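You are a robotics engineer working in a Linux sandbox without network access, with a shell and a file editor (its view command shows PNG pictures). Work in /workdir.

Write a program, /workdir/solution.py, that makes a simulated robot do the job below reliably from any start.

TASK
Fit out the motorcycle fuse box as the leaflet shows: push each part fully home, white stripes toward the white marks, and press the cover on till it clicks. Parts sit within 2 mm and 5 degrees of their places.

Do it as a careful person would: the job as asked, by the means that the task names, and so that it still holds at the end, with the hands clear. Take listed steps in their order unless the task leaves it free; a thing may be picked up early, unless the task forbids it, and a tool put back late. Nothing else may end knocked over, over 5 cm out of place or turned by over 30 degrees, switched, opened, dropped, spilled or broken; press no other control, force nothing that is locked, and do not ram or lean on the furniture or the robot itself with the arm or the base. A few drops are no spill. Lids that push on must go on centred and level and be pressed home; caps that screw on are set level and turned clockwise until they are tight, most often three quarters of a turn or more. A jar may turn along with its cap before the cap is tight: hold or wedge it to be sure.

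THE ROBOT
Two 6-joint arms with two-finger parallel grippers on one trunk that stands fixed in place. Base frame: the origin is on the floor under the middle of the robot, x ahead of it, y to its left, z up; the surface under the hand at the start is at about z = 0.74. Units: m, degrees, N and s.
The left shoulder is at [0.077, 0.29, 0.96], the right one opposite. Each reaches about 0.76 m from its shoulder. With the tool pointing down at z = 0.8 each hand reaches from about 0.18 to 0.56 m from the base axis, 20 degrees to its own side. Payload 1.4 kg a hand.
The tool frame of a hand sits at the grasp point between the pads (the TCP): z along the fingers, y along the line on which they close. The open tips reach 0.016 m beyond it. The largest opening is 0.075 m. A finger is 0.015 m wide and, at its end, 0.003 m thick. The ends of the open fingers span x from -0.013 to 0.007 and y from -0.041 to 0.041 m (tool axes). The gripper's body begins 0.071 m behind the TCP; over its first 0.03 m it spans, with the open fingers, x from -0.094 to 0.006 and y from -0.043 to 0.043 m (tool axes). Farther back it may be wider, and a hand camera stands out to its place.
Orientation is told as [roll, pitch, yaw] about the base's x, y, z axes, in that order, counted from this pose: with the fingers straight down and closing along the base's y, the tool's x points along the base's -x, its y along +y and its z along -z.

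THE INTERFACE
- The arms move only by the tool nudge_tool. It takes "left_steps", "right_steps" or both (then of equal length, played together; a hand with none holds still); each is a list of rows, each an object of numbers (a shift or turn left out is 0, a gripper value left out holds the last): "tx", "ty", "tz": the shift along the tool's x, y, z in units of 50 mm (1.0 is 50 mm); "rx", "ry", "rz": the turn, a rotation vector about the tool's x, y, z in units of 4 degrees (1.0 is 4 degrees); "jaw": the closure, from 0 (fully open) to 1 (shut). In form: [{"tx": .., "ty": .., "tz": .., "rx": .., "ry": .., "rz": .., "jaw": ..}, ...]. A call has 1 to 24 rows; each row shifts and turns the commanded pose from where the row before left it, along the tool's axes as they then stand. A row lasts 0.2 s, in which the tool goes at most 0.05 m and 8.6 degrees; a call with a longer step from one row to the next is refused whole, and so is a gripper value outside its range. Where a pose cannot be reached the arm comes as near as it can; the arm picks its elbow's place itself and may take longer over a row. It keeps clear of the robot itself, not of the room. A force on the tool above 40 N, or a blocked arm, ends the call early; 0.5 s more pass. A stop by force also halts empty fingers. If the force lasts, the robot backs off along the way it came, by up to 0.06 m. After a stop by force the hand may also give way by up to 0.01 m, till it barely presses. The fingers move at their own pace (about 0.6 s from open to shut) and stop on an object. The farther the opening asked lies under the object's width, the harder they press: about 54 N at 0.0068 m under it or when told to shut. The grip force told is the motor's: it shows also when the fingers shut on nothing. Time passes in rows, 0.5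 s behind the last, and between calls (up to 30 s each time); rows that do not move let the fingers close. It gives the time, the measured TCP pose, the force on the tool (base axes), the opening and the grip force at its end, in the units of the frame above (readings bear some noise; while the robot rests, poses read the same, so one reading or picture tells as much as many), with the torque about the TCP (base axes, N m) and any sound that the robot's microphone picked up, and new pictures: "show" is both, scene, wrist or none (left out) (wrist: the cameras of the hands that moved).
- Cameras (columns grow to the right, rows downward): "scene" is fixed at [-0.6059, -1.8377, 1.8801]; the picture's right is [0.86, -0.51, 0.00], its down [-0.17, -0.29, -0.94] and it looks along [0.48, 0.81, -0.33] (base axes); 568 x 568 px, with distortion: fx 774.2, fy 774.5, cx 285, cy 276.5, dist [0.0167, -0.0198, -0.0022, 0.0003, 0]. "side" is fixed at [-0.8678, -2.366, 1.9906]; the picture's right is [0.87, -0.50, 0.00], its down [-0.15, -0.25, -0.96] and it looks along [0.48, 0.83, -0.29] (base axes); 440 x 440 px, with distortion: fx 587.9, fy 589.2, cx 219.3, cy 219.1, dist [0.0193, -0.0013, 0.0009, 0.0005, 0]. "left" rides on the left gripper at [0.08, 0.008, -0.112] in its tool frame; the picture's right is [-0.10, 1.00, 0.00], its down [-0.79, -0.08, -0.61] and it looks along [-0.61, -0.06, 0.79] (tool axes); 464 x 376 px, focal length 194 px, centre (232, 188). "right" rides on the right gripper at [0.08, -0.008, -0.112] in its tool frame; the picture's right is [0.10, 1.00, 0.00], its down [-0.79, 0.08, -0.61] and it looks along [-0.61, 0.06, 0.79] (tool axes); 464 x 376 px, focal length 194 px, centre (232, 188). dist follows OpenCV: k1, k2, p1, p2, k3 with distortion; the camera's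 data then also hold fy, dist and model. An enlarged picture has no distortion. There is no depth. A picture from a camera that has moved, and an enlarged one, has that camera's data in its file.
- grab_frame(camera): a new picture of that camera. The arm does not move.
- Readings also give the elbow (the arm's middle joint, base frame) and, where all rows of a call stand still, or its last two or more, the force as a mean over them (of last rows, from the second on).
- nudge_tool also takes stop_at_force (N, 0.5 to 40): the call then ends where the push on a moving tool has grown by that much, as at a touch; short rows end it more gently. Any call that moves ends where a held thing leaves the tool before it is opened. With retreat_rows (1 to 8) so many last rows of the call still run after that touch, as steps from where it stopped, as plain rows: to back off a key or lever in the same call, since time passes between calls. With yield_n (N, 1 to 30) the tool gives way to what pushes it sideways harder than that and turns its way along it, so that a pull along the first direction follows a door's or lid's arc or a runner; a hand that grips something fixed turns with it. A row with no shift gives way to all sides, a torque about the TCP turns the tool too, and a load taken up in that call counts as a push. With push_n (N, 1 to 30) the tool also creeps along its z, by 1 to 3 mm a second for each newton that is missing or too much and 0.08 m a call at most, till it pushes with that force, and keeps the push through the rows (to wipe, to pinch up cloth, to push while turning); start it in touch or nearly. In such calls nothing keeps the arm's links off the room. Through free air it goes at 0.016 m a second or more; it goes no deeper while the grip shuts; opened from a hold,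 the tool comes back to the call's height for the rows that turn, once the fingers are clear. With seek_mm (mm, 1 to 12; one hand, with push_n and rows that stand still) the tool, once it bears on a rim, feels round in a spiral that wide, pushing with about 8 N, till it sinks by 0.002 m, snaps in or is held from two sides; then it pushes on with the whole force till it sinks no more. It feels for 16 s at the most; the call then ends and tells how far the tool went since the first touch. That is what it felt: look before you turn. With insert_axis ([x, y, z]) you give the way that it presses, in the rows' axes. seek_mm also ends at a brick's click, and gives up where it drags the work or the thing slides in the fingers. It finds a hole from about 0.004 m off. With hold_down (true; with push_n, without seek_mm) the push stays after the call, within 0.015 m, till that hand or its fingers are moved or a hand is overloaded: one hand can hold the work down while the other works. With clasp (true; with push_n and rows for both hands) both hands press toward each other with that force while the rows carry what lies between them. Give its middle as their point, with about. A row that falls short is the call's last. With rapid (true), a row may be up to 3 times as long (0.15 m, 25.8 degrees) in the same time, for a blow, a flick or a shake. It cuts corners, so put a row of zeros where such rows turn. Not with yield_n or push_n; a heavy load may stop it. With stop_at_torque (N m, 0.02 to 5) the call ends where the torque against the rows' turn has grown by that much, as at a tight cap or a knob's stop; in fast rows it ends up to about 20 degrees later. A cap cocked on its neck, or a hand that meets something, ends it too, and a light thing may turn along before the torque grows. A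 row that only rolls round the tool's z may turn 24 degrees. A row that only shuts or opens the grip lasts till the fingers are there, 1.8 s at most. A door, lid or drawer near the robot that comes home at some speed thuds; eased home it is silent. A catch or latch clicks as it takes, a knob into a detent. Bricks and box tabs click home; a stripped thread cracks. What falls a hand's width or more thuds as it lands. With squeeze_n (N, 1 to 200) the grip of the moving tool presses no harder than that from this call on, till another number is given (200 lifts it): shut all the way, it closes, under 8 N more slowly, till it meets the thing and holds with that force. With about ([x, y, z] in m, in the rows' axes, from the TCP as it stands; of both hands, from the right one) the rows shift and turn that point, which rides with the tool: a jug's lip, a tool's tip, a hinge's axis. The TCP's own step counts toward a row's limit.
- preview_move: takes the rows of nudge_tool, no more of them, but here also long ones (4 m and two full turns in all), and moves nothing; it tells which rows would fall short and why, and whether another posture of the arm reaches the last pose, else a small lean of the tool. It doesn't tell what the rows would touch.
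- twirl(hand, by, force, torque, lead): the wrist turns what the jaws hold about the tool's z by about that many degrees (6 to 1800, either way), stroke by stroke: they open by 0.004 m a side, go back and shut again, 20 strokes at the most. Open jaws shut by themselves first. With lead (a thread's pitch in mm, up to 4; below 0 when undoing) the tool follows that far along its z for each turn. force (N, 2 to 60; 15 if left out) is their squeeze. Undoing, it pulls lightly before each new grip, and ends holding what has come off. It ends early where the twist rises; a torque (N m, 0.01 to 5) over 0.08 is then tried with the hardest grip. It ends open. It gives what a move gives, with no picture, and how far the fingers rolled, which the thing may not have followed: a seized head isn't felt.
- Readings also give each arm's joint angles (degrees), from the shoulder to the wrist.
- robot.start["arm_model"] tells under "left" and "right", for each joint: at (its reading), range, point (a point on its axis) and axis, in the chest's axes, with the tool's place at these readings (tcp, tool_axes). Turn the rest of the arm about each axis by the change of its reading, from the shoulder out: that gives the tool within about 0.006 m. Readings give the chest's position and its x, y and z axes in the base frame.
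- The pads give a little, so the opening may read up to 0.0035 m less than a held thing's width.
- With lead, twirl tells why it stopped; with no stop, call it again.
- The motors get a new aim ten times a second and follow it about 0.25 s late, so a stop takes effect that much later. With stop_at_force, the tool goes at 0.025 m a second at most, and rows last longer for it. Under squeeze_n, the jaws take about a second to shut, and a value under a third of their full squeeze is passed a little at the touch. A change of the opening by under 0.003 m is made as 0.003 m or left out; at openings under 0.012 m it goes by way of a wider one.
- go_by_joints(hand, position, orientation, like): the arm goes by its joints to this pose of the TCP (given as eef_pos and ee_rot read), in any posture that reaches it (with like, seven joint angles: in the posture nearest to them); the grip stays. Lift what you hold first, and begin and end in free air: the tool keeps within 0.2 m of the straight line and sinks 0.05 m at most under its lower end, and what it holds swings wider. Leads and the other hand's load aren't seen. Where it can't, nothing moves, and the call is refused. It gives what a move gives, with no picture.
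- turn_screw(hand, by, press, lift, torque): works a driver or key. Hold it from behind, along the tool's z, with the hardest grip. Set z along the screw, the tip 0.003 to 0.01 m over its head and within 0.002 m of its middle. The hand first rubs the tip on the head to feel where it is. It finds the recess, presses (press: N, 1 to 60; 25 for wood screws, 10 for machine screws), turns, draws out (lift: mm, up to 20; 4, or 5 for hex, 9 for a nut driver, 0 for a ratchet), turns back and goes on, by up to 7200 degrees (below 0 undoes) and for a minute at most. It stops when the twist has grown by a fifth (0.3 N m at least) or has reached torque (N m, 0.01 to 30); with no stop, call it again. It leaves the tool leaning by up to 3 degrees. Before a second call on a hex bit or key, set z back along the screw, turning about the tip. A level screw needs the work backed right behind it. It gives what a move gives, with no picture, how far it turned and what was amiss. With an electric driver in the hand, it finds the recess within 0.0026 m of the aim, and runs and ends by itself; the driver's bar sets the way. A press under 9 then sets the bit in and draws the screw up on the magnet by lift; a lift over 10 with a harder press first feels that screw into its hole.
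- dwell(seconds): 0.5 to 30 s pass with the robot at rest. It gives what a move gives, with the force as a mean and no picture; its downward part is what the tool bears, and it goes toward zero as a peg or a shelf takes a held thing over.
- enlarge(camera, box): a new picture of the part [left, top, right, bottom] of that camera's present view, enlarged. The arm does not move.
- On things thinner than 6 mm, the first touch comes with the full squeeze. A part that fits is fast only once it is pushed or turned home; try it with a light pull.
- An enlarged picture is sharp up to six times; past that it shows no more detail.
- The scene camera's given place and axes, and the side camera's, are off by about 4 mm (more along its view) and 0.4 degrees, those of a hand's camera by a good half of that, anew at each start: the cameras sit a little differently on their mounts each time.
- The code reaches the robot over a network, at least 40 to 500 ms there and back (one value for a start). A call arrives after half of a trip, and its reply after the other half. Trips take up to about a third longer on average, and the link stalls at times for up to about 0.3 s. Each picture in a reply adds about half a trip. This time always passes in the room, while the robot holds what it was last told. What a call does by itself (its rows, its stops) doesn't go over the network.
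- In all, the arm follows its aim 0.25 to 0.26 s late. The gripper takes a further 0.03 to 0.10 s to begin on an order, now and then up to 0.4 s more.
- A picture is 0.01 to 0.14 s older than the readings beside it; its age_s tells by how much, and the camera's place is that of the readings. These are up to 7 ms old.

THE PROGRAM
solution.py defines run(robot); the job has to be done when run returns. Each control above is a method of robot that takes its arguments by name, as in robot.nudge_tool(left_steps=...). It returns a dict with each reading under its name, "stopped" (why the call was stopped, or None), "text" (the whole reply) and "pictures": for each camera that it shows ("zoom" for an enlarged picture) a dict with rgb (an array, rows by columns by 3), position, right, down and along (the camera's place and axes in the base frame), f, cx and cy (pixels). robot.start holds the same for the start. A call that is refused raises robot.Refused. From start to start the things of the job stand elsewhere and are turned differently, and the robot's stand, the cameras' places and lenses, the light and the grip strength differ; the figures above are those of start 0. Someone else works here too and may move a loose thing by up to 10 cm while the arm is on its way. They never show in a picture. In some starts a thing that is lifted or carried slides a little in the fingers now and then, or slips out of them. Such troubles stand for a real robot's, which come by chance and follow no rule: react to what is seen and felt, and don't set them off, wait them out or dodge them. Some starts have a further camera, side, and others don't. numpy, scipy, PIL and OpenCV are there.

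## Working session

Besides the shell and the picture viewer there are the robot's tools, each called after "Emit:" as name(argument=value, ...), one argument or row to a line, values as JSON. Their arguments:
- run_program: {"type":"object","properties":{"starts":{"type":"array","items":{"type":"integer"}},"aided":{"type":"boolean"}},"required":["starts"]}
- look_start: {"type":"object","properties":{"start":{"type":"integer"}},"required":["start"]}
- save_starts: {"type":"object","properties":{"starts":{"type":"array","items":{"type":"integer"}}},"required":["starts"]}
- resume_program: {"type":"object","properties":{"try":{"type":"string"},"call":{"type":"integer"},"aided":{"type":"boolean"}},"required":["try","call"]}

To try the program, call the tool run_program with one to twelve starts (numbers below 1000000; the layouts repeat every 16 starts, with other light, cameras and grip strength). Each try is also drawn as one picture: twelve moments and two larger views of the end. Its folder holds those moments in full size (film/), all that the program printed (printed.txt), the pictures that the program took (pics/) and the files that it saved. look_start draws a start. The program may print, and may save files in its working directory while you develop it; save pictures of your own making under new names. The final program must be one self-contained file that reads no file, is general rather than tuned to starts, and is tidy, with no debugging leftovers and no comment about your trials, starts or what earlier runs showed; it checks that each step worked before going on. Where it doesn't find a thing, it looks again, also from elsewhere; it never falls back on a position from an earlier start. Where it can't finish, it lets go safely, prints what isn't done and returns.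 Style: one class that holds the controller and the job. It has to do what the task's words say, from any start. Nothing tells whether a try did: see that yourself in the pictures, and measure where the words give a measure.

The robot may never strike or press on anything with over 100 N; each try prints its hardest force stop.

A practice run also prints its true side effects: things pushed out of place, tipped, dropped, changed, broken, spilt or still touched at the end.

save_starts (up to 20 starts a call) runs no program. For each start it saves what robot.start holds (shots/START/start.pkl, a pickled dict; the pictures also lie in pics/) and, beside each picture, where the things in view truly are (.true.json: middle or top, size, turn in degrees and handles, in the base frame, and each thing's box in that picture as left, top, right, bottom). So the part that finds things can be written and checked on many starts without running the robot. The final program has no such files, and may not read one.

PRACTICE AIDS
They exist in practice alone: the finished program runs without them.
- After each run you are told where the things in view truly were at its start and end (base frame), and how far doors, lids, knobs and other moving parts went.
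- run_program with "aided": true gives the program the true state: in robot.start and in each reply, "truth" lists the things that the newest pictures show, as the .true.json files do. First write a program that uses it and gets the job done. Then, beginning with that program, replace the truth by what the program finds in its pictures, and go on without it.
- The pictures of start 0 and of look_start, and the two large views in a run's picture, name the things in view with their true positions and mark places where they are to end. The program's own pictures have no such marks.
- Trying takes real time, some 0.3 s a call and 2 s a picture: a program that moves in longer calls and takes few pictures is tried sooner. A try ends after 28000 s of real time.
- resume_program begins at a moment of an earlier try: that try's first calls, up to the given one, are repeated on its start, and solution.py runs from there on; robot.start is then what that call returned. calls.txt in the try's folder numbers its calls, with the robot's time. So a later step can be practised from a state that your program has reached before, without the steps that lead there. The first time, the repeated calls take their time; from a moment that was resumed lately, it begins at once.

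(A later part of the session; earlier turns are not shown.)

```bash
cd /workdir && cat src/c_shape.py src/d_model.py src/e_edge.py
```

```text
# ---------------------------------------------------------------- shapes, made of convex pieces

def piece(points, paint=None):
    """A convex solid, or a flat patch, from its corners in mm. Only painted pieces are looked for."""
    points = np.unique(np.round(np.array(points, float), 6), axis=0) * MM
    planes = None
    if np.ptp(points, axis=0).min() > 1e-6:
        planes = np.unique(np.round(ConvexHull(points).equations, 7), axis=0)
    return Record(points=points, planes=planes, paint=paint)


def block(xs, ys, zs, paint=None, bevel=0.0):
    """A block between these bounds in mm, with bevelled edges."""
    points = []
    for ends in itertools.product((0, 1), repeat=3):
        corner = np.array([bounds[end] for bounds, end in zip((xs, ys, zs), ends)], float)
        inward = bevel * (1 - 2 * np.array(ends))
        points += [corner + inward * (1 - axis) for axis in np.eye(3)]
    return piece(points, paint)


def around(middle, size):
    return middle - size / 2, middle + size / 2


def drum(rings, paint=None, middle=(0, 0), sides=40):
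    """A solid of revolution about z from its (radius, height) rings in mm."""
    angles = np.arange(sides) * 2 * np.pi / sides
    return piece([(middle[0] + r * np.cos(a), middle[1] + r * np.sin(a), z)
                  for r, z in rings for a in angles], paint)


def shape(pieces, slants=()):
    """A rigid thing. Slants are the normals of its large faces that lie askew."""
    solids = [p for p in pieces if p.planes is not None]
    corners = np.vstack([p.points for p in solids])
    middle = (corners.min(axis=0) + corners.max(axis=0)) / 2
    return Record(pieces=pieces, solids=solids, points=np.vstack([p.points for p in pieces]),
                  planes=np.vstack([p.planes for p in solids]), corners=corners,
                  first_planes=np.cumsum([0] + [len(p.planes) for p in solids[:-1]]),
                  first_corners=np.cumsum([0] + [len(p.points) for p in solids[:-1]]),
                  axes=unit([EX, EY, EZ, *slants]), middle=middle,
                  radius=np.linalg.norm(corners - middle, axis=1).max())


def gaps(a, place_a, b, place_b):
    """For each solid of shape a (rows) and of shape b (columns), a distance that they are at least apart."""
    axes_a, axes_b = a.axes @ place_a[:3, :3].T, b.axes @ place_b[:3, :3].T
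    u, v = axes_a[:4, None], axes_b[:4]
    across = (u[..., [1, 2, 0]] * v[..., [2, 0, 1]] - u[..., [2, 0, 1]] * v[..., [1, 2, 0]]).reshape(-1, 3)
    lengths = np.sqrt((across ** 2).sum(axis=1))
    axes = np.vstack([axes_a, axes_b, across[lengths > 0.05] / lengths[lengths > 0.05, None]])
    spans = []
    for body, place in ((a, place_a), (b, place_b)):
        along = apply(place, body.corners) @ axes.T
        spans.append([edge.reduceat(along, body.first_corners) for edge in (np.minimum, np.maximum)])
    (low_a, high_a), (low_b, high_b) = spans
    return np.maximum(low_a[:, None] - high_b, low_b - high_a[:, None]).max(axis=2)


def room(body, place, things):
    """How far each solid of a shape is at least from the (shape, pose) pairs, up to 0.1 m."""
    least, middle = np.full(len(body.solids), 0.1), apply(place, body.middle)
    for other, other_place in things:
        if np.linalg.norm(apply(other_place, other.middle) - middle) < body.radius + other.radius + 0.03:
            least = np.minimum(least, gaps(body, place, other, other_place).min(axis=1))
    return least


def ray_spans(body, eye, points):
    """Where rays from the eye (0) through the points (1) enter and leave each solid of a shape."""
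    start = body.planes[:, :3] @ eye + body.planes[:, 3]
    slope = (points - eye) @ body.planes[:, :3].T
    slope[np.abs(slope) < 1e-12] = 1e-12
    meet = -start / slope
    enter = np.maximum.reduceat(np.where(slope < 0, meet, -9.0), body.first_planes, axis=1)
    leave = np.minimum.reduceat(np.where(slope > 0, meet, 9.0), body.first_planes, axis=1)
    return enter, leave


def hidden_by(things, eye, points):
    """Which points are hidden from the eye by any of the (shape, pose) pairs."""
    hidden = np.zeros(len(points), bool)
    for body, place in things:
        back = inverse(place)
        enter, leave = ray_spans(body, apply(back, eye), apply(back, points))
        hidden |= ((enter < leave) & (enter < 0.998) & (enter > 0)).any(axis=1)
    return hidden



# ---------------------------------------------------------------- the things of the job, in mm
#
# The box's frame lies on the table, with the fuse strip along y and the white marks toward -x.
# A part's frame lies in the middle of its underside and has the box's axes when the part sits home.

TABLE = 0.74
SOCKET_TOP = 34
STRIP_X = -42
FUSE_COLOURS = ("red", "green", "blue", "orange", "yellow", "purple")

# The colour step, inside minus outside, that the outline of each paint makes. Others may step either way.
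CONTRAST = {paint: np.array(step, np.float32) for paint, step in {
    "light": (0.33, 0.33, 0.33), "slot": (-0.33, -0.33, -0.33), "black": (-0.33, -0.33, -0.33),
    "white": (0.4, 0.3, 0.25), "brown": (0.6, -1.1, 0.1), "red": (0.7, -0.5, -0.3),
    "green": (-0.6, 0.7, -0.2), "blue": (-0.55, -0.1, 0.65), "orange": (0.65, -0.1, -0.6),
    "yellow": (0.4, 0.35, -0.75), "purple": (0.25, -0.75, 0.5)}.items()}

# Blades as (x, y, whether the blade's width runs along x).
BLADES = {"module": [(2, y, True) for y in (17, 9, 1, -16)],
          "diode": [(0, y, True) for y in (5, -5)],
          "relay": [(8, 0, False), (-7, 0, True), (0, 8.5, True), (0, -8.5, True)],
          "flasher": [(6, 0, False), (-5, 0, True)],
          "fuse": [(x, 0, True) for x in (4.6, -4.6)]}

# The leaflet's order: name, kind, paint, and the middle of the socket.
LEAFLET = [("ignition module", "module", "blue", 62, 40), ("diode", "diode", "brown", 62, -50),
           ("start relay", "relay", "black", 10, 75), ("lights relay", "relay", "black", 10, 25),
           ("fan relay", "relay", "black", 10, -25), ("flasher", "flasher", "can", 10, -75),
           *((colour + " fuse", "fuse", colour, STRIP_X, 65 - 26 * i) for i, colour in enumerate(FUSE_COLOURS)),
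           ("cover", "cover", "clear", STRIP_X, 0)]


def blades(kind, width, length):
    sections = ((0, width, 0.8), (1.5 - length, width, 0.8), (-length, width - 1.6, 0.3))
    return [piece([(x + a * (wide if along else thick), y + b * (thick if along else wide), z)
                   for z, wide, thick in sections for a in (-0.5, 0.5) for b in (-0.5, 0.5)], "metal")
            for x, y, along in BLADES[kind]]


def stripe(face, top):
    return block((face - 0.4, face + 4), (-8, 8), (top - 8, top + 0.4), "white")


def part_shape(kind, paint):
    if kind == "module":
        return shape([block((-12, 12), (-27, 27), (0, 42), paint, 2), stripe(-12, 42), *blades(kind, 6.3, 10)])
    if kind == "diode":
        return shape([block((-6.5, 6.5), (-10, 10), (0, 17), paint, 1), *blades(kind, 6.3, 8)])
    if kind == "relay":
        return shape([block((-14, 14), (-14, 14), (0, 26), paint, 1.5), stripe(-14, 26), *blades(kind, 6.3, 10)])
    if kind == "flasher":
        return shape([drum([(15, 5), (15, 32.5), (13.5, 34)], paint), stripe(-14.8, 34),
                      drum([(15.1, 0), (15.1, 5)], "black"), *blades(kind, 6.3, 10.2)])
    if kind == "fuse":
        return shape([block((-9.15, 9.15), (-2.3, 2.3), (0, 10.9), paint, 0.4),
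                      block((-9.55, 9.55), (-2.7, 2.7), (10.4, 12.4), paint, 0.4), *blades(kind, 5.2, 6.8)])
    return shape([block((-17.5, 17.5), (-79.5, 79.5), (-8, 16), paint)])


def box_shape():
    level = (SOCKET_TOP, SOCKET_TOP)
    sizes = {"module": (26.3, 56.3), "diode": (16.3, 22.3), "relay": (30.3, 30.3), "flasher": (32.3, 32.3),
             "cover": (28.3, 152.3)}
    pieces = [block((-79.7, 83.7), (-99.8, 99.8), (2.8, 22.1), "black", 2.9),
              block((-86.3, 92.6), (-124.7, 124.7), (0, 2.8), "metal"),
              block(around(STRIP_X, 36), (-80, 80), (22, 26)),
              block((43, 58), (-140, -100), (0, 20)), block((52, 80), (-151, -128), (0, 20)),
              block((75, 150), (-154, -137), (0, 20)), block((147, 181), (-164, -132), (0, 22)),
              *(block(around(x, 11), around(y, 11), (0, 7)) for x in (-78, 84) for y in (-115, 115))]
    for _, kind, _, x, y in LEAFLET:
        if kind in sizes:
            xs, ys = around(x, sizes[kind][0]), around(y, sizes[kind][1])
            pieces += [block(xs, ys, level, "light"), block(xs, ys, (22, SOCKET_TOP - 0.05))]
        wide, thick = (7.2, 2.6) if kind == "fuse" else (8.3, 2.8)
        pieces += [block(around(x + dx, wide if along else thick), around(y + dy, thick if along else wide),
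                         level, "slot") for dx, dy, along in BLADES.get(kind, ())]
    return shape(pieces)


LOW_AIR = shape([block((100, 1300), (-900, 900), (-100, 25))]), pose(None, TABLE * EZ)


@functools.lru_cache(maxsize=None)
def hand_shape(side, opening):
    """A gripper in its tool frame, at an opening in mm. Its first two solids are the fingertips."""
    inner = opening / 2
    sections = [[(6.9, 0, 14.8), (-3.9, 0, 14.8), (7, 2.8, 15.8), (-2.9, 2.8, 15.8), (-16.6, 0, 0),
                 (7, 0, -13.5), (7.5, 7.8, -13.5), (-25, 0, -13.5), (-22, 4, -13.5)],
                [(7, 0, -13), (7.5, 7.8, -13), (-27, 0, -13), (-27, 7.8, -13),
                 (7, 0, -31.4), (7.5, 15, -31.4), (-42.5, 0, -31.4), (-42.5, 15, -31.4)],
                [(7, 0, -31), (7.5, 15, -31), (-42.5, 0, -31), (-42.5, 15, -31),
                 (7, 0, -58), (7.5, 25, -58), (-90, 0, -58), (-90, 25, -58)]]
    fingers = [piece([(x, way * (inner + y), z) for x, y, z in section], None if k else "black")
               for k, section in enumerate(sections) for way in (1, -1)]
    wide = max(43, inner + 26)
    camera = apply(pose(turn(-38 * DEG * EY), (87, 8 * side, -121.5)), block(*[(-12, 12)] * 3).points / MM)
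    body = [block((-95, 8), (-wide, wide), (-85, -56)), block((-74, -14), (-30, 30), (-200, -85), bevel=14),
            piece(camera), block((-20, 80), (-14, 14), (-135, -112))]
    return shape(fingers + body, [(-0.79, 0, 0.62), (0.62, 0, 0.79), (-0.5, 0, 0.87),
                                  (0, 0.98, 0.17), (0, -0.98, 0.17)])

# ---------------------------------------------------------------- fitting shapes to pictures

def project(view, points):
    """Pixel places (array indices) and depths of points given in the frame of view.camera."""
    local = (points - view.camera[:3, 3]) @ view.camera[:3, :3]
    depth = np.maximum(local[..., 2], 1e-3)
    return local[..., :2] / depth[..., None] * view.f + view.centre - 0.5, local[..., 2]


def sight(view, pixels):
    """Directions of the rays through pixels."""
    flat = (np.asarray(pixels, float) + 0.5 - view.centre) / view.f
    return unit(np.concatenate([flat, np.ones_like(flat[..., :1])], -1) @ view.camera[:3, :3].T)


def inside(view, pixels, margin=2):
    height, width = view.rgb.shape[:2]
    return ((pixels >= margin) & (pixels <= np.array([width, height]) - 1 - margin)).all(axis=-1)


def sample(image, pixels):
    pixels = pixels.astype(np.float32)
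    return cv2.remap(image, pixels[..., 0], pixels[..., 1], cv2.INTER_LINEAR, borderMode=cv2.BORDER_REPLICATE)


def outline(body, place, view, spacing):
    """Points along the visible outlines of a shape's painted pieces, with their outward normals."""
    eye = apply(inverse(place), view.camera[:3, 3])
    all_pixels, all_depths = project(view, apply(place, body.points))
    starts, ends, owners, first = [], [], [], 0
    for index, part in enumerate(body.pieces):
        own = slice(first, first + len(part.points))
        first = own.stop
        if part.paint and all_depths[own].min() > 0.015:
            hull = own.start + cv2.convexHull(all_pixels[own].astype(np.float32), returnPoints=False)[:, 0]
            starts.append(hull)
            ends.append(np.r_[hull[1:], hull[0]])
            owners.append(np.full(len(hull), index))
    if not starts:
        return None
    starts, ends, owners = map(np.concatenate, (starts, ends, owners))
    along = all_pixels[ends] - all_pixels[starts]
    lengths = np.linalg.norm(along, axis=1)
    counts = np.minimum(np.ceil((lengths - 1.5) / spacing), 80).clip(0).astype(int)
    side = np.repeat(np.arange(len(counts)), counts)
    share = ((np.arange(len(side)) - np.repeat(np.cumsum(counts) - counts, counts) + 0.5) / counts[side])[:, None]
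    local = body.points[starts[side]] * (1 - share) + body.points[ends[side]] * share
    normals = unit(along[side][:, ::-1] * [1, -1])
    owners, weights = owners[side], np.minimum(lengths[side] / counts[side] / spacing, 1.0)
    pixels, depths = project(view, apply(place, local))
    keep = inside(view, pixels)
    if not keep.any():
        return None
    local, normals, owners, weights, pixels, depths = (
        a[keep] for a in (local, normals, owners, weights, pixels, depths))
    paints = np.array([p.paint or "" for p in body.pieces])[owners]
    # An outline shows only where the ray just outside it is free and meets no like-painted piece behind.
    ranges = np.linalg.norm(local - eye, axis=1)[:, None]

    def beside(step):
        return view.camera[:3, 3] + sight(view, pixels + step * normals) * ranges

    enter, leave = ray_spans(body, eye, apply(inverse(place), beside(1)))
    alike = paints[:, None] == np.array([p.paint or "" for p in body.solids])
    keep = ~((enter < leave) & (leave > 0) & (alike | (enter < 1 - 0.8 * MM / ranges))).any(axis=1)
    for step in (-3, 3):
        keep &= ~hidden_by(view.blockers, view.camera[:3, 3], beside(step))
    if not keep.any():
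        return None
    return Record(local=local[keep], pixels=pixels[keep], normals=normals[keep], weights=weights[keep],
                  paints=paints[keep], owners=owners[keep])


def edge_strength(paints, step, level):
    """How well colour steps (inside minus outside) suit the outlines of pieces with these paints."""
    strength = np.zeros(step.shape[:-1], np.float32)
    for paint in set(paints):
        own = paints == paint
        contrast = CONTRAST.get(paint)
        if contrast is None:
            grey = step[own].mean(axis=-1)
            strength[own] = np.sqrt(grey ** 2 + 3 * ((step[own] - grey[..., None]) ** 2).sum(axis=-1))
        else:
            strength[own] = step[own] @ contrast
    return strength / (level + 25)


def find_edges(view, line, reach):
    """For each outline point, the offset in pixels to the best edge along its normal, and its strength."""
    offsets = np.arange(-reach - 2, reach + 3)
    tangents = line.normals[:, ::-1] * [1, -1]
    track = line.pixels[:, None] + offsets[:, None] * line.normals[:, None]
    colours = sum(sample(view.rgb, track + t * tangents[:, None]) for t in (-1.2, 0, 1.2)) / 3
    step = colours[:, :-2] - colours[:, 2:]
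    strength = edge_strength(line.paints, step, colours.mean(axis=(1, 2))[:, None])
    middle = strength[:, 1:-1]
    peak = (middle >= strength[:, :-2]) & (middle > strength[:, 2:]) & (middle > 0)
    merit = np.where(peak, np.sqrt(middle.clip(0, 0.3)) * np.exp(-0.5 * (offsets[2:-2] / (0.8 * reach)) ** 2), 0)
    rows, best = np.arange(len(merit)), merit.argmax(axis=1)
    left, top, right = (strength[rows, best + k] for k in range(3))
    fine = 0.5 * (left - right) / np.minimum(left - 2 * top + right, -1e-6)
    return offsets[2:-2][best] + fine.clip(-0.5, 0.5), np.where(merit[rows, best] > 0, top, 0)


def pixel_slopes(view, line, place):
    """How far each outline point moves along its normal, in pixels, for a twist of the shape."""
    points = apply(place, line.local)
    local = (points - view.camera[:3, 3]) @ view.camera[:3, :3]
    push = np.c_[line.normals, -(line.normals * local[:, :2]).sum(axis=1) / local[:, 2]] * view.f / local[:, 2:]
    push = push @ view.camera[:3, :3].T
    return np.c_[push, np.cross(points - place[:3, 3], push)]


def belief(shift, tilt, axes=None):
    """Information matrix of a pose known to within these spreads (mm, degrees) along the given axes."""
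    spreads = np.r_[np.ones(3) * shift * MM, np.ones(3) * tilt * DEG]
    axes = np.kron(np.eye(2), np.eye(3) if axes is None else axes[:3, :3])
    return axes @ np.diag(spreads ** -2.0) @ axes.T


def fit_edges(body, place, views, prior, expected=None, reaches=(6, 4, 3, 2), spacing=5):
    """Refines a pose so that the shape's outlines lie on edges. Gives the pose, its information and support."""
    expected = place if expected is None else expected
    result = Record(pose=place, info=prior, support=0.0, count=0.0, by_paint={})
    for reach in reaches:
        slopes, offsets, strengths, weights, paints = [], [], [], [], []
        for view in views:
            line = outline(body, place, view, spacing)
            if line is not None:
                offset, strength = find_edges(view, line, reach)
                slopes.append(pixel_slopes(view, line, place))
                offsets.append(offset)
                strengths.append(strength)
                weights.append(line.weights)
                paints.append(line.paints)
        if not slopes:
            return result
        slopes, offsets, strengths, weights, paints = map(
            np.concatenate, (slopes, offsets, strengths, weights, paints))
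        clear = (strengths.clip(0, 0.12) / 0.12) ** 2
        pull, twist = twist_to(place, expected), np.zeros(6)
        for scale in np.geomspace(0.7 * reach, max(0.6, 0.25 * reach), 5):
            trust = weights * clear / (1 + ((offsets - slopes @ twist) / scale) ** 2) ** 2
            info = prior + (slopes.T * trust) @ slopes
            twist = np.linalg.solve(info, slopes.T @ (trust * offsets) + prior @ pull)
        place = nudged(place, twist)
        hits = weights * np.sqrt(clear) * np.exp(-0.5 * (offsets - slopes @ twist) ** 2)
        result = Record(pose=place, info=info, support=hits.sum() / weights.sum(), count=weights.sum(),
                        by_paint={p: (hits[paints == p].sum(), weights[paints == p].sum()) for p in set(paints)})
    return result


def evidence(fit):
    """Outline that a fit explains counts for it, and outline that it does not find against it."""
    return sum((hits - 0.45 * count) * (0.3 if paint == "can" else 1) for paint, (hits, count) in fit.by_paint.items())


def edge_maps(view, paint, shrink):
    """Strength of this paint's outline at each pixel of the shrunk picture, for eight outward directions."""
    if (paint, shrink) not in view.cache:
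        small = cv2.resize(view.rgb, None, fx=1 / shrink, fy=1 / shrink, interpolation=cv2.INTER_AREA)
        small = cv2.GaussianBlur(small, (0, 0), 0.6)
        level = cv2.blur(small.mean(axis=2), (7, 7))
        dx, dy = (cv2.Sobel(small, -1, a, 1 - a, scale=0.25) for a in (1, 0))
        maps = np.array([edge_strength(np.array([paint]), -(np.cos(a) * dx + np.sin(a) * dy)[None], level)[0]
                         for a in np.arange(12) * np.pi / 6])
        across = np.abs(np.roll(maps, 3, axis=0))
        maps = ((maps - 0.6 * across).clip(0, 0.2) / 0.2).astype(np.float32)
        view.cache[paint, shrink] = np.array([cv2.GaussianBlur(m, (0, 0), 0.8) for m in maps])
    return view.cache[paint, shrink]


def slide_search(body, place, view, radius, shrink):
    """Slides a shape across the line of sight by up to radius pixels. Gives the best score and pose."""
    line = outline(body, place, view, 2.5 * shrink)
    if line is None:
        return 0.0, place
    span = int(np.ceil(radius / shrink))
    cells = np.round((line.pixels + 0.5) / shrink - 0.5).astype(int)
    ways = np.round(np.arctan2(line.normals[:, 1], line.normals[:, 0]) * 6 / np.pi).astype(int) % 12
    total = np.zeros((2 * span + 1, 2 * span + 1), np.float32)
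    for paint in set(line.paints):
        if (paint, shrink, span) not in view.cache:
            view.cache[paint, shrink, span] = np.pad(edge_maps(view, paint, shrink),
                                                     ((0, 0), (span, span + 1), (span, span + 1)))
        maps = view.cache[paint, shrink, span]
        for i in np.flatnonzero(line.paints == paint):
            u, v = cells[i]
            total += line.weights[i] * maps[ways[i], v:v + 2 * span + 1, u:u + 2 * span + 1]
    steps = np.arange(-span, span + 1)
    total *= 1 - 0.1 * (steps[:, None] ** 2 + steps ** 2) / span ** 2
    v, u = np.unravel_index(total.argmax(), total.shape)
    pivot = apply(place, line.local).mean(axis=0)
    pixel = project(view, pivot)[0]
    before, after = sight(view, pixel), sight(view, pixel + shrink * np.array([u - span, v - span]))
    shift = (after - before) * np.linalg.norm(pivot - view.camera[:3, 3])
    return total[v, u] / (line.weights.sum() + 5), shifted(place, shift)
```

```bash
cd /workdir && cat src/f_grasp.py src/g_core.py src/h_move.py
```

```text
# ---------------------------------------------------------------- ways to hold a part

PAD = np.array([(7, 15), (-4, 15), (-16.5, 0), (-25, -13), (7, -13)]) * MM      # a finger's inner face: tool x, z
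TIPS = np.array([(7, 15.8), (-3.9, 15.8), (-16.6, 0), (-27, -13), (7.5, -13)]) * MM
HAND_MARGINS = np.array([0, 0, 1, 1, 2.5, 2.5, 4, 5, 5, 5]) * MM                # for each solid of a gripper


def body_points(part):
    return np.vstack([p.points for p in part.shape.solids if p.paint not in ("metal", "white")])


def holds(part, closings, floors, toward, lean, lifts=(0,), depths=(4,)):
    """Tool poses in a part's frame that close along these axes and point within lean degrees of toward.

    The fingers stay above the floors, given as (normal, height). Lifts move the grip along the part's z and
    depths draw it back, in mm.
    """
    points = body_points(part)
    middle = (points.min(axis=0) + points.max(axis=0)) / 2
    found = []
    for closing, way in itertools.product(closings, (1, -1)):
        plane = frame(closing, toward - closing * (toward @ closing))
        whole = part.shape.corners if abs(closing[2]) > 0.9 else points
        span = whole @ closing
        centre = middle + closing * ((span.max() + span.min()) / 2 - middle @ closing)
        face = cv2.convexHull((points @ plane[:, [0, 2]] / MM).astype(np.float32))
        for tilt, lift, depth in itertools.product(np.arange(-lean, lean + 1, 5), lifts, depths):
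            rotation = frame(way * closing, turn(closing * tilt * DEG) @ plane[:, 2])
            position = centre + (lift * EZ * (abs(closing[2]) < 0.9) - rotation @ (-1, 0, depth)) * MM
            for normal, height in floors:
                tips = position + TIPS @ rotation[:, [0, 2]].T
                lowest = (tips @ normal).min() - abs(closing @ normal) * (np.ptp(span) / 2 + 8 * MM)
                rise = unit(normal - closing * (normal @ closing))
                position = position + rise * max(0, height - lowest) / (rise @ normal)
            pad = (position + PAD @ rotation[:, [0, 2]].T) @ plane[:, [0, 2]] / MM
            area, patch = cv2.intersectConvexConvex(face, pad.astype(np.float32))
            if area > 15:
                found.append(Record(pose=pose(rotation, position), width=np.ptp(span), area=area, tilt=abs(tilt),
                                    share=area / cv2.contourArea(face), endwise=abs(closing[2]) > 0.9,
                                    spot=plane[:, [0, 2]] @ patch[:, 0].mean(axis=0) * MM - middle))
    return found


# ---------------------------------------------------------------- the controller

class Trouble(Exception):
    """A step did not work out."""


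class FuseBoxFitter:
    """Fits out the fuse box. All poses are kept in one frame, which is tied to the box as it is first seen."""

    def __init__(self, robot):
        self.robot = robot
        self.reading = dict(robot.start)
        self.hands = [self.new_hand(name, side) for name, side in SIDES.items()]
        self.box = Record(shape=box_shape(), pose=None)
        self.parts = [Record(name=name, kind=kind, paint=paint, shape=part_shape(kind, paint), pose=None,
                             seat=pose(None, np.array([x, y, SOCKET_TOP]) * MM), home=False)
                      for name, kind, paint, x, y in LEAFLET]
        self.furniture = [(shape([block((-300, 150), (-420, 420), (700, 950))]), pose()),
                          (shape([block((100, 1300), (-900, 900), (-100, -3))]), pose(None, TABLE * EZ))]

    def new_hand(self, name, side):
        aim = read_pose(self.reading, name)
        joints = arm_joints(side, aim)
        mount = inverse(aim) @ camera_pose(self.reading["pictures"][name])
        return Record(name=name, side=side, aim=aim, motors=joints, links=joints, errors=np.zeros(12),
                      sightings=[], mount=mount, eye=mount, load=None, grasp=None, jaw=0.0)

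    def other(self, hand):
        return self.hands[hand is self.hands[0]]

    # ------------------------------------------------------------ where the hands truly are

    def note(self, hand, read):
        """Follows the motors by a pose that was read, and the links through their play."""
        motors = arm_joints(hand.side, read)
        if np.isfinite(motors).all():
            hand.motors, hand.links = motors, np.clip(hand.links, motors - PLAY, motors + PLAY)

    def call(self, control, **arguments):
        reply = getattr(self.robot, control)(**arguments)
        self.reading.update(reply)
        for hand in self.hands:
            self.note(hand, read_pose(self.reading, hand.name))
        return reply

    def base(self, hand):
        origin = pose(None, shoulder(hand.side))
        return nudged(origin, hand.errors[:6]) @ inverse(origin)

    def tool(self, hand, links=None):
        """The true pose of a hand's tool, now or at these joint angles."""
        return self.base(hand) @ arm_pose(hand.side, (hand.links if links is None else links) + hand.errors[6:])

    def links_for(self, hand, poses):
        return arm_joints(hand.side, inverse(self.base(hand)) @ poses) - hand.errors[6:]

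    def reaches(self, hand, poses, spare=3 * DEG):
        links = self.links_for(hand, poses)
        with np.errstate(invalid="ignore"):
            return ((links > LIMITS[0] + spare) & (links < LIMITS[1] - spare)).all(axis=-1)

    def opening(self, hand):
        return self.reading[hand.name + "_grip_width"]

    def force(self, hand):
        return np.array(self.reading[hand.name + "_contact_force"])

    def learn_arm(self, hand, seen):
        """Fits the arm's joint and base errors to all its sightings of the box, this one included."""
        tool = self.tool(hand)
        lever = np.eye(6)
        lever[:3, 3:] = np.cross(np.eye(3), tool[:3, 3] - seen.pose[:3, 3]).T
        spread = lever @ np.linalg.inv(seen.info) @ lever.T + np.linalg.inv(belief(0.5, 0.12))
        hand.sightings.append((hand.links, self.box.pose @ inverse(seen.pose) @ tool, np.linalg.inv(spread)))
        prior = np.diag(np.r_[np.full(3, 15 * MM), np.array([0.15, 0.15, 0.1, 3, 0.8, 0.8, 3, 2, 2]) * DEG] ** -2.0)
        for step in range(4):
            normal, pull, base = prior.copy(), -prior @ hand.errors, self.base(hand)
            for links, true, weight in hand.sightings[:12] + hand.sightings[12:][-40:]:
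                tool, points, axes = arm_chain(hand.side, links + hand.errors[6:])
                axes = np.vstack([np.eye(3), axes])
                points = np.vstack([[shoulder(hand.side)] * 3, points])
                slopes = np.c_[np.eye(6, 3), np.c_[np.cross(axes, tool[:3, 3] - points), axes].T]
                miss = twist_to(base @ tool, true)
                weight = weight / (1 + (step > 1) * miss @ weight @ miss / 30)
                normal += slopes.T @ weight @ slopes
                pull += slopes.T @ weight @ miss
            hand.errors = hand.errors + np.linalg.solve(normal, pull)

    # ------------------------------------------------------------ moving

    def command(self, aims, jaws=None, still=3, **options):
        """Plays the commanded poses of one hand or both, by name, then some still rows. Tells why it stopped."""
        count = max(len(path) for path in aims.values()) + still
        for first in range(0, count, 24):
            steps = {}
            for hand in self.hands:
                if hand.name in aims:
                    path = [hand.aim] + (aims[hand.name] + (aims[hand.name][-1:] or [hand.aim]) * count)[
                        first:min(first + 24, count)]
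                    steps[hand.name + "_steps"] = [rows_between(a, b) for a, b in zip(path, path[1:])]
                    hand.aim = path[-1]
                    if jaws and hand.name in jaws:
                        hand.jaw = steps[hand.name + "_steps"][0]["jaw"] = jaws[hand.name]
            reply = self.call("nudge_tool", **steps, **options)
            if reply["stopped"]:
                for hand in self.hands:
                    if hand.name in aims:
                        hand.aim = read_pose(self.reading, hand.name)
                return reply["stopped"]
        return None

    def aims_along(self, hand, path, step):
        """Commanded poses that take the links along a path of joint angles, with friction and play taken up."""
        joints = [arm_joints(hand.side, hand.aim)]
        if not np.isfinite(joints[0]).all():
            joints = [hand.motors]
        lead, links = joints[0] - hand.links, hand.links
        for goal in path:
            change = goal - links
            way = np.sign(change)
            slack = (FRICTION + PLAY - way * lead).clip(0, 2 * (FRICTION + PLAY))
            lead = lead + way * slack * np.minimum(np.abs(change) / (0.12 * DEG), 0.9)
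            joints.append(goal + lead)
            links = goal
        aims = []
        for start, end in zip(joints, joints[1:]):
            ends = [arm_pose(hand.side, start + share * (end - start)) for share in np.linspace(0, 1, 5)]
            distance, angle = 4 * np.max([apart(a, b) for a, b in zip(ends, ends[1:])], axis=0)
            count = int(max(distance / step, angle / (8 * DEG), np.abs(end - start).max() / (10 * DEG))) + 1
            aims += [arm_pose(hand.side, start + (end - start) * (k + 1) / count) for k in range(count)]
        return aims

    def follow(self, hand, path, step=0.04, jaw=None, **options):
        jaws = None if jaw is None else {hand.name: jaw}
        return self.command({hand.name: self.aims_along(hand, path, step)}, jaws, **options)

    def line(self, hand, goal, step=0.01, **options):
        """Moves the tool straight to a pose."""
        start = self.tool(hand)
        twist = twist_to(start, goal)
        count = int(max(np.linalg.norm(twist[:3]) / step, np.linalg.norm(twist[3:]) / (5 * DEG))) + 1
        poses = np.array([nudged(start, twist * (k + 1) / count) for k in range(count)])
        if not self.reaches(hand, poses[-1], -2 * DEG) or not np.isfinite(self.links_for(hand, poses)).all():
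            raise Trouble("out of reach")
        return self.follow(hand, self.links_for(hand, poses), 0.03, **options)

    def settle(self, hand, goal, within=0.4 * MM, tries=4):
        """Corrects the tool's pose till the motors tell that it is there."""
        for _ in range(tries):
            distance, angle = apart(self.tool(hand), goal)
            if distance < within and angle < within / 0.05:
                return
            self.line(hand, goal)

    def grip(self, hand, opening, **options):
        self.command({hand.name: []}, {hand.name: jaw_for(opening)}, still=2, **options)

    # ------------------------------------------------------------ looking

    def gripper(self, hand, opening=None):
        return hand_shape(hand.side, round(2000 * (self.opening(hand) if opening is None else opening)) / 2)

    def place_of(self, part):
        for hand in self.hands:
            if hand.load is part:
                return self.tool(hand) @ hand.grasp
        return part.pose

    def things(self, *without):
        """Shapes and poses of the box, the parts and the hands, without these."""
        things = [(thing.shape, self.place_of(thing)) for thing in [self.box] + self.parts
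                  if not any(thing is other for other in without)]
        things += [(self.gripper(hand), self.tool(hand)) for hand in self.hands
                   if not any(hand is other for other in without)]
        return [(body, place) for body, place in things if place is not None]

    def look(self, hand, point=None, width=None):
        """A view of the hand's camera; with a point, enlarged to show this width in metres round it."""
        whole = self.robot.start["pictures"][hand.name]
        size = np.array(whole["rgb"].shape[1::-1], float)
        corner, span = np.zeros(2), size
        if point is not None:
            local = apply(inverse(self.tool(hand) @ hand.eye), point)
            depth = max(local[2], 0.03)
            span = size * np.clip(width * whole["f"] * np.linalg.norm(local) / depth ** 2 / size[0], 1 / 6, 1)
            middle = local[:2] / depth * whole["f"] + (whole["cx"], whole["cy"])
            corner = np.clip(middle - span / 2, 0, size - span)
        picture = self.robot.enlarge(camera=hand.name, box=[*map(float, corner), *map(float, corner + span)])
        picture = picture["pictures"]["zoom"]
        self.note(hand, camera_pose(picture) @ inverse(hand.mount))
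        return Record(rgb=picture["rgb"].astype(np.float32), f=picture["f"], read=camera_pose(picture),
                      centre=np.array([picture["cx"], picture["cy"]]), camera=self.tool(hand) @ hand.eye,
                      blockers=[], cache={})

    def find_fingers(self, hand):
        """Learns where the camera truly sits on the hand, from the open fingertips."""
        view = self.look(hand, self.tool(hand)[:3, 3], 0.12)
        hand.mount = inverse(read_pose(self.reading, hand.name)) @ view.read
        view.camera, fingers, prior = hand.mount, self.gripper(hand), belief(4, 0.25)
        found = [slide_search(fingers, pose(None, hand.mount[:3, 2] * depth * MM), view, 36, 2)
                 for depth in range(-12, 13, 3)]
        fit = max((fit_edges(fingers, place, [view], prior, pose(), (5, 3, 2, 2), 4)
                   for _, place in sorted(found, key=lambda f: -f[0])[:3]), key=lambda f: f.support)
        if fit.support > 0.55:
            hand.eye = inverse(fit.pose) @ hand.mount
        return fit.support > 0.55

    def sight_box(self, hand, view, doubt=0.0):
        """Fits the box in a view, searching this far in metres first, and learns from it. Gives the fit or None."""
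        view.blockers = self.things(self.box)
        starts = [self.box.pose]
        if doubt:
            reach = doubt * view.f / np.linalg.norm(self.box.pose[:3, 3] - view.camera[:3, 3])
            found = [slide_search(self.box.shape, nudged(self.box.pose, np.r_[view.camera[:3, 2] * depth, 0, 0, yaw]),
                                  view, reach, 3)
                     for depth in np.array([-0.5, 0, 0.5]) * doubt for yaw in np.array([-2, 0, 2]) * doubt]
            starts = [place for _, place in sorted(found, key=lambda f: -f[0])[:3]]
        prior = belief(2 + 500 * doubt, 0.5 + 200 * doubt)
        fit = max((fit_edges(self.box.shape, start, [view], prior, reaches=(8, 6, 4, 3, 2, 2)) for start in starts),
                  key=lambda f: f.support)
        if fit.support < 0.62 or fit.count < 60:
            return None
        self.learn_arm(hand, fit)
        return fit

    # ------------------------------------------------------------ keeping clear

    def obstacles(self, hand, *without):
        """What a hand and its load must keep clear of."""
        return self.things(hand, hand.load, *without) + self.furniture

    def clearance(self, hand, place, things, opening=None):
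        return (room(self.gripper(hand, opening), place, things) - HAND_MARGINS).min()

    def forearm(self, hand, links):
        """Points along an arm from its elbow to its wrist."""
        points = apply(self.base(hand), arm_chain(hand.side, links + hand.errors[6:])[1])
        return np.vstack([np.linspace(points[2], points[3], 6), points[4]])

    def arms_apart(self, hand, links, other_links):
        """How far the two arms' links are from each other and from the opposite hand."""
        arms, least = (self.forearm(hand, links), self.forearm(self.other(hand), other_links)), 1.0
        for own, tool in zip(arms, (self.tool(self.other(hand), other_links), self.tool(hand, links))):
            balls = apply(tool, np.array([(0, 0, -30), (-44, 0, -70), (-44, 0, -140), (80, 0, -120)]) * MM)
            least = min(least, np.linalg.norm(own[:, None] - balls, axis=2).min() - 0.09)
        return min(least, np.linalg.norm(arms[0][:, None] - arms[1], axis=2).min() - 0.09)

    def path_clearance(self, hand, path, things, opening, enough):
        least = 1.0
        for start, end in zip(path, path[1:]):
            for links in np.linspace(start, end, 2 + int(np.abs(end - start) @ [36, 36, 30, 20, 16, 10])):
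                tool = self.tool(hand, links)
                least = min(least, self.clearance(hand, tool, things, opening),
                            self.arms_apart(hand, links, self.other(hand).links))
                if hand.load:
                    least = min(least, room(hand.load.shape, tool @ hand.grasp, things).min())
                if least < enough:
                    return least
        return least

    def travel(self, hand, goal, opening=None):
        """Takes a hand through free air to a pose or to joint angles, over the things on the table."""
        start, goal = hand.links, goal if goal.ndim == 1 else self.links_for(hand, goal)
        widest = max(self.opening(hand), opening or 0)
        things = self.obstacles(hand) + [LOW_AIR]
        ends = min(self.path_clearance(hand, [links, links], things, widest, -1) for links in (start, goal))

        def raised(links, height):
            lifted = shifted(self.tool(hand, links), height * EZ)
            if self.reaches(hand, lifted):
                return self.links_for(hand, lifted)
            return links - np.array([0, 1.7, 0, 0, 0, 0]) * height

        routes = [[start, goal]]
        for height in (0.04, 0.09, 0.15):
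            first, last = raised(start, height), raised(goal, height)
            routes += [[start, raised((start + goal) / 2, height), goal], [start, first, last, goal]]
        for height in (0.04, 0.12):
            first, last = raised(start, height), raised(goal, height)
            drawn_in = [np.r_[links[0], PARKED[1:4], links[4:]] for links in (start, goal)]
            routes += [[start, first, np.r_[first[:4], last[4:]], last, goal],
                       [start, first, np.r_[last[:4], first[4:]], last, goal], [start, first, *drawn_in, last, goal]]
        for need in (min(15 * MM, ends - 2 * MM), min(6 * MM, ends - 4 * MM)):
            for route in routes:
                if self.path_clearance(hand, route, things, widest, need) >= need:
                    if self.follow(hand, route[1:], jaw=None if opening is None else jaw_for(opening)):
                        raise Trouble("the arm was stopped on its way")
                    return
        raise Trouble("no free way")

    def park(self, hand):
        self.travel(hand, PARKED * [hand.side, 1, 1, 1, 1, 1])

    def viewpoints(self, hand, point, distances):
        """Reachable tool poses from which the camera sees a point beyond the fingertips."""
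        poses = []
        aside = inverse(hand.eye @ pose(turn(24 * DEG * EX)))
        for steep, bearing, roll in itertools.product((10, 25, 40, 55), range(0, 360, 30), range(0, 360, 30)):
            rotation = turn(bearing * DEG * EZ) @ turn((180 - steep) * DEG * EY) @ turn(roll * DEG * EZ)
            poses += [pose(rotation, point - distance * rotation[:, 2]) @ aside for distance in distances]
        poses = np.array(poses)
        return poses[self.reaches(hand, poses, 8 * DEG)]

    def go_to_first(self, hand, poses, opening=None):
        """Travels to the first of these poses that is free. Tells whether there was one."""
        things = self.obstacles(hand) + [LOW_AIR]
        for place in poses:
            links = self.links_for(hand, place)
            if self.path_clearance(hand, [links, links], things, opening, 0) > 15 * MM:
                self.travel(hand, links, opening)
                return True
        return False

    # ------------------------------------------------------------ finding the box

    def find_box(self, hand):
        for pitch, y, turns in ((25, 0.05, (0,)), (25, 0.2, range(-30, 31, 6)), (10, -0.1, range(-30, 31, 6))):
            self.travel(hand, pose(turn(-pitch * DEG * EY) @ FINGERS_DOWN, (0.36, y * hand.side, 1.0)))
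            view = self.look(hand)
            view.blockers = self.things()
            places = [pose(turn(angle * DEG * EZ), (x, y, TABLE)) for angle in turns
                      for x in np.arange(0.46, 0.7, 0.04) for y in np.arange(-0.32, 0.33, 0.04)]
            found = sorted((slide_search(self.box.shape, place, view, 14, 1) for place in places), key=lambda f: -f[0])
            fit = max((fit_edges(self.box.shape, place, [view], belief(20, 4), reaches=(4, 3, 2, 2), spacing=3)
                       for _, place in found[:8]), key=evidence)
            if fit.support > 0.55 and fit.count > 100:
                heading = np.arctan2(fit.pose[1, 0], fit.pose[0, 0])
                self.box.pose = pose(turn(heading * EZ), (*fit.pose[:2, 3], TABLE))
                self.learn_arm(hand, fit)
                return
        raise Trouble("the fuse box was not found")

    def calibrate(self, hand):
        """Looks at the box from postures that differ widely, to learn the arm's errors."""
        middle, visited, seen = apply(self.box.pose, (0, 0, 0.03)), [hand.links], 0
        for _ in range(12):
            poses = self.viewpoints(hand, middle, (0.22, 0.3))
            poses = poses[poses[:, 2, 3] > TABLE + 0.13]
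            novelty = np.linalg.norm(self.links_for(hand, poses)[:, None] - visited, axis=2).min(axis=1)
            if not self.go_to_first(hand, poses[np.argsort(-novelty if seen else novelty)], 0.075):
                break
            visited.append(hand.links)
            seen += bool(self.sight_box(hand, self.look(hand, middle, 0.28), 0.035 if seen < 2 else 0.012))
            if seen == 6:
                return
        if seen < 3:
            raise Trouble("the fuse box could not be measured")
```

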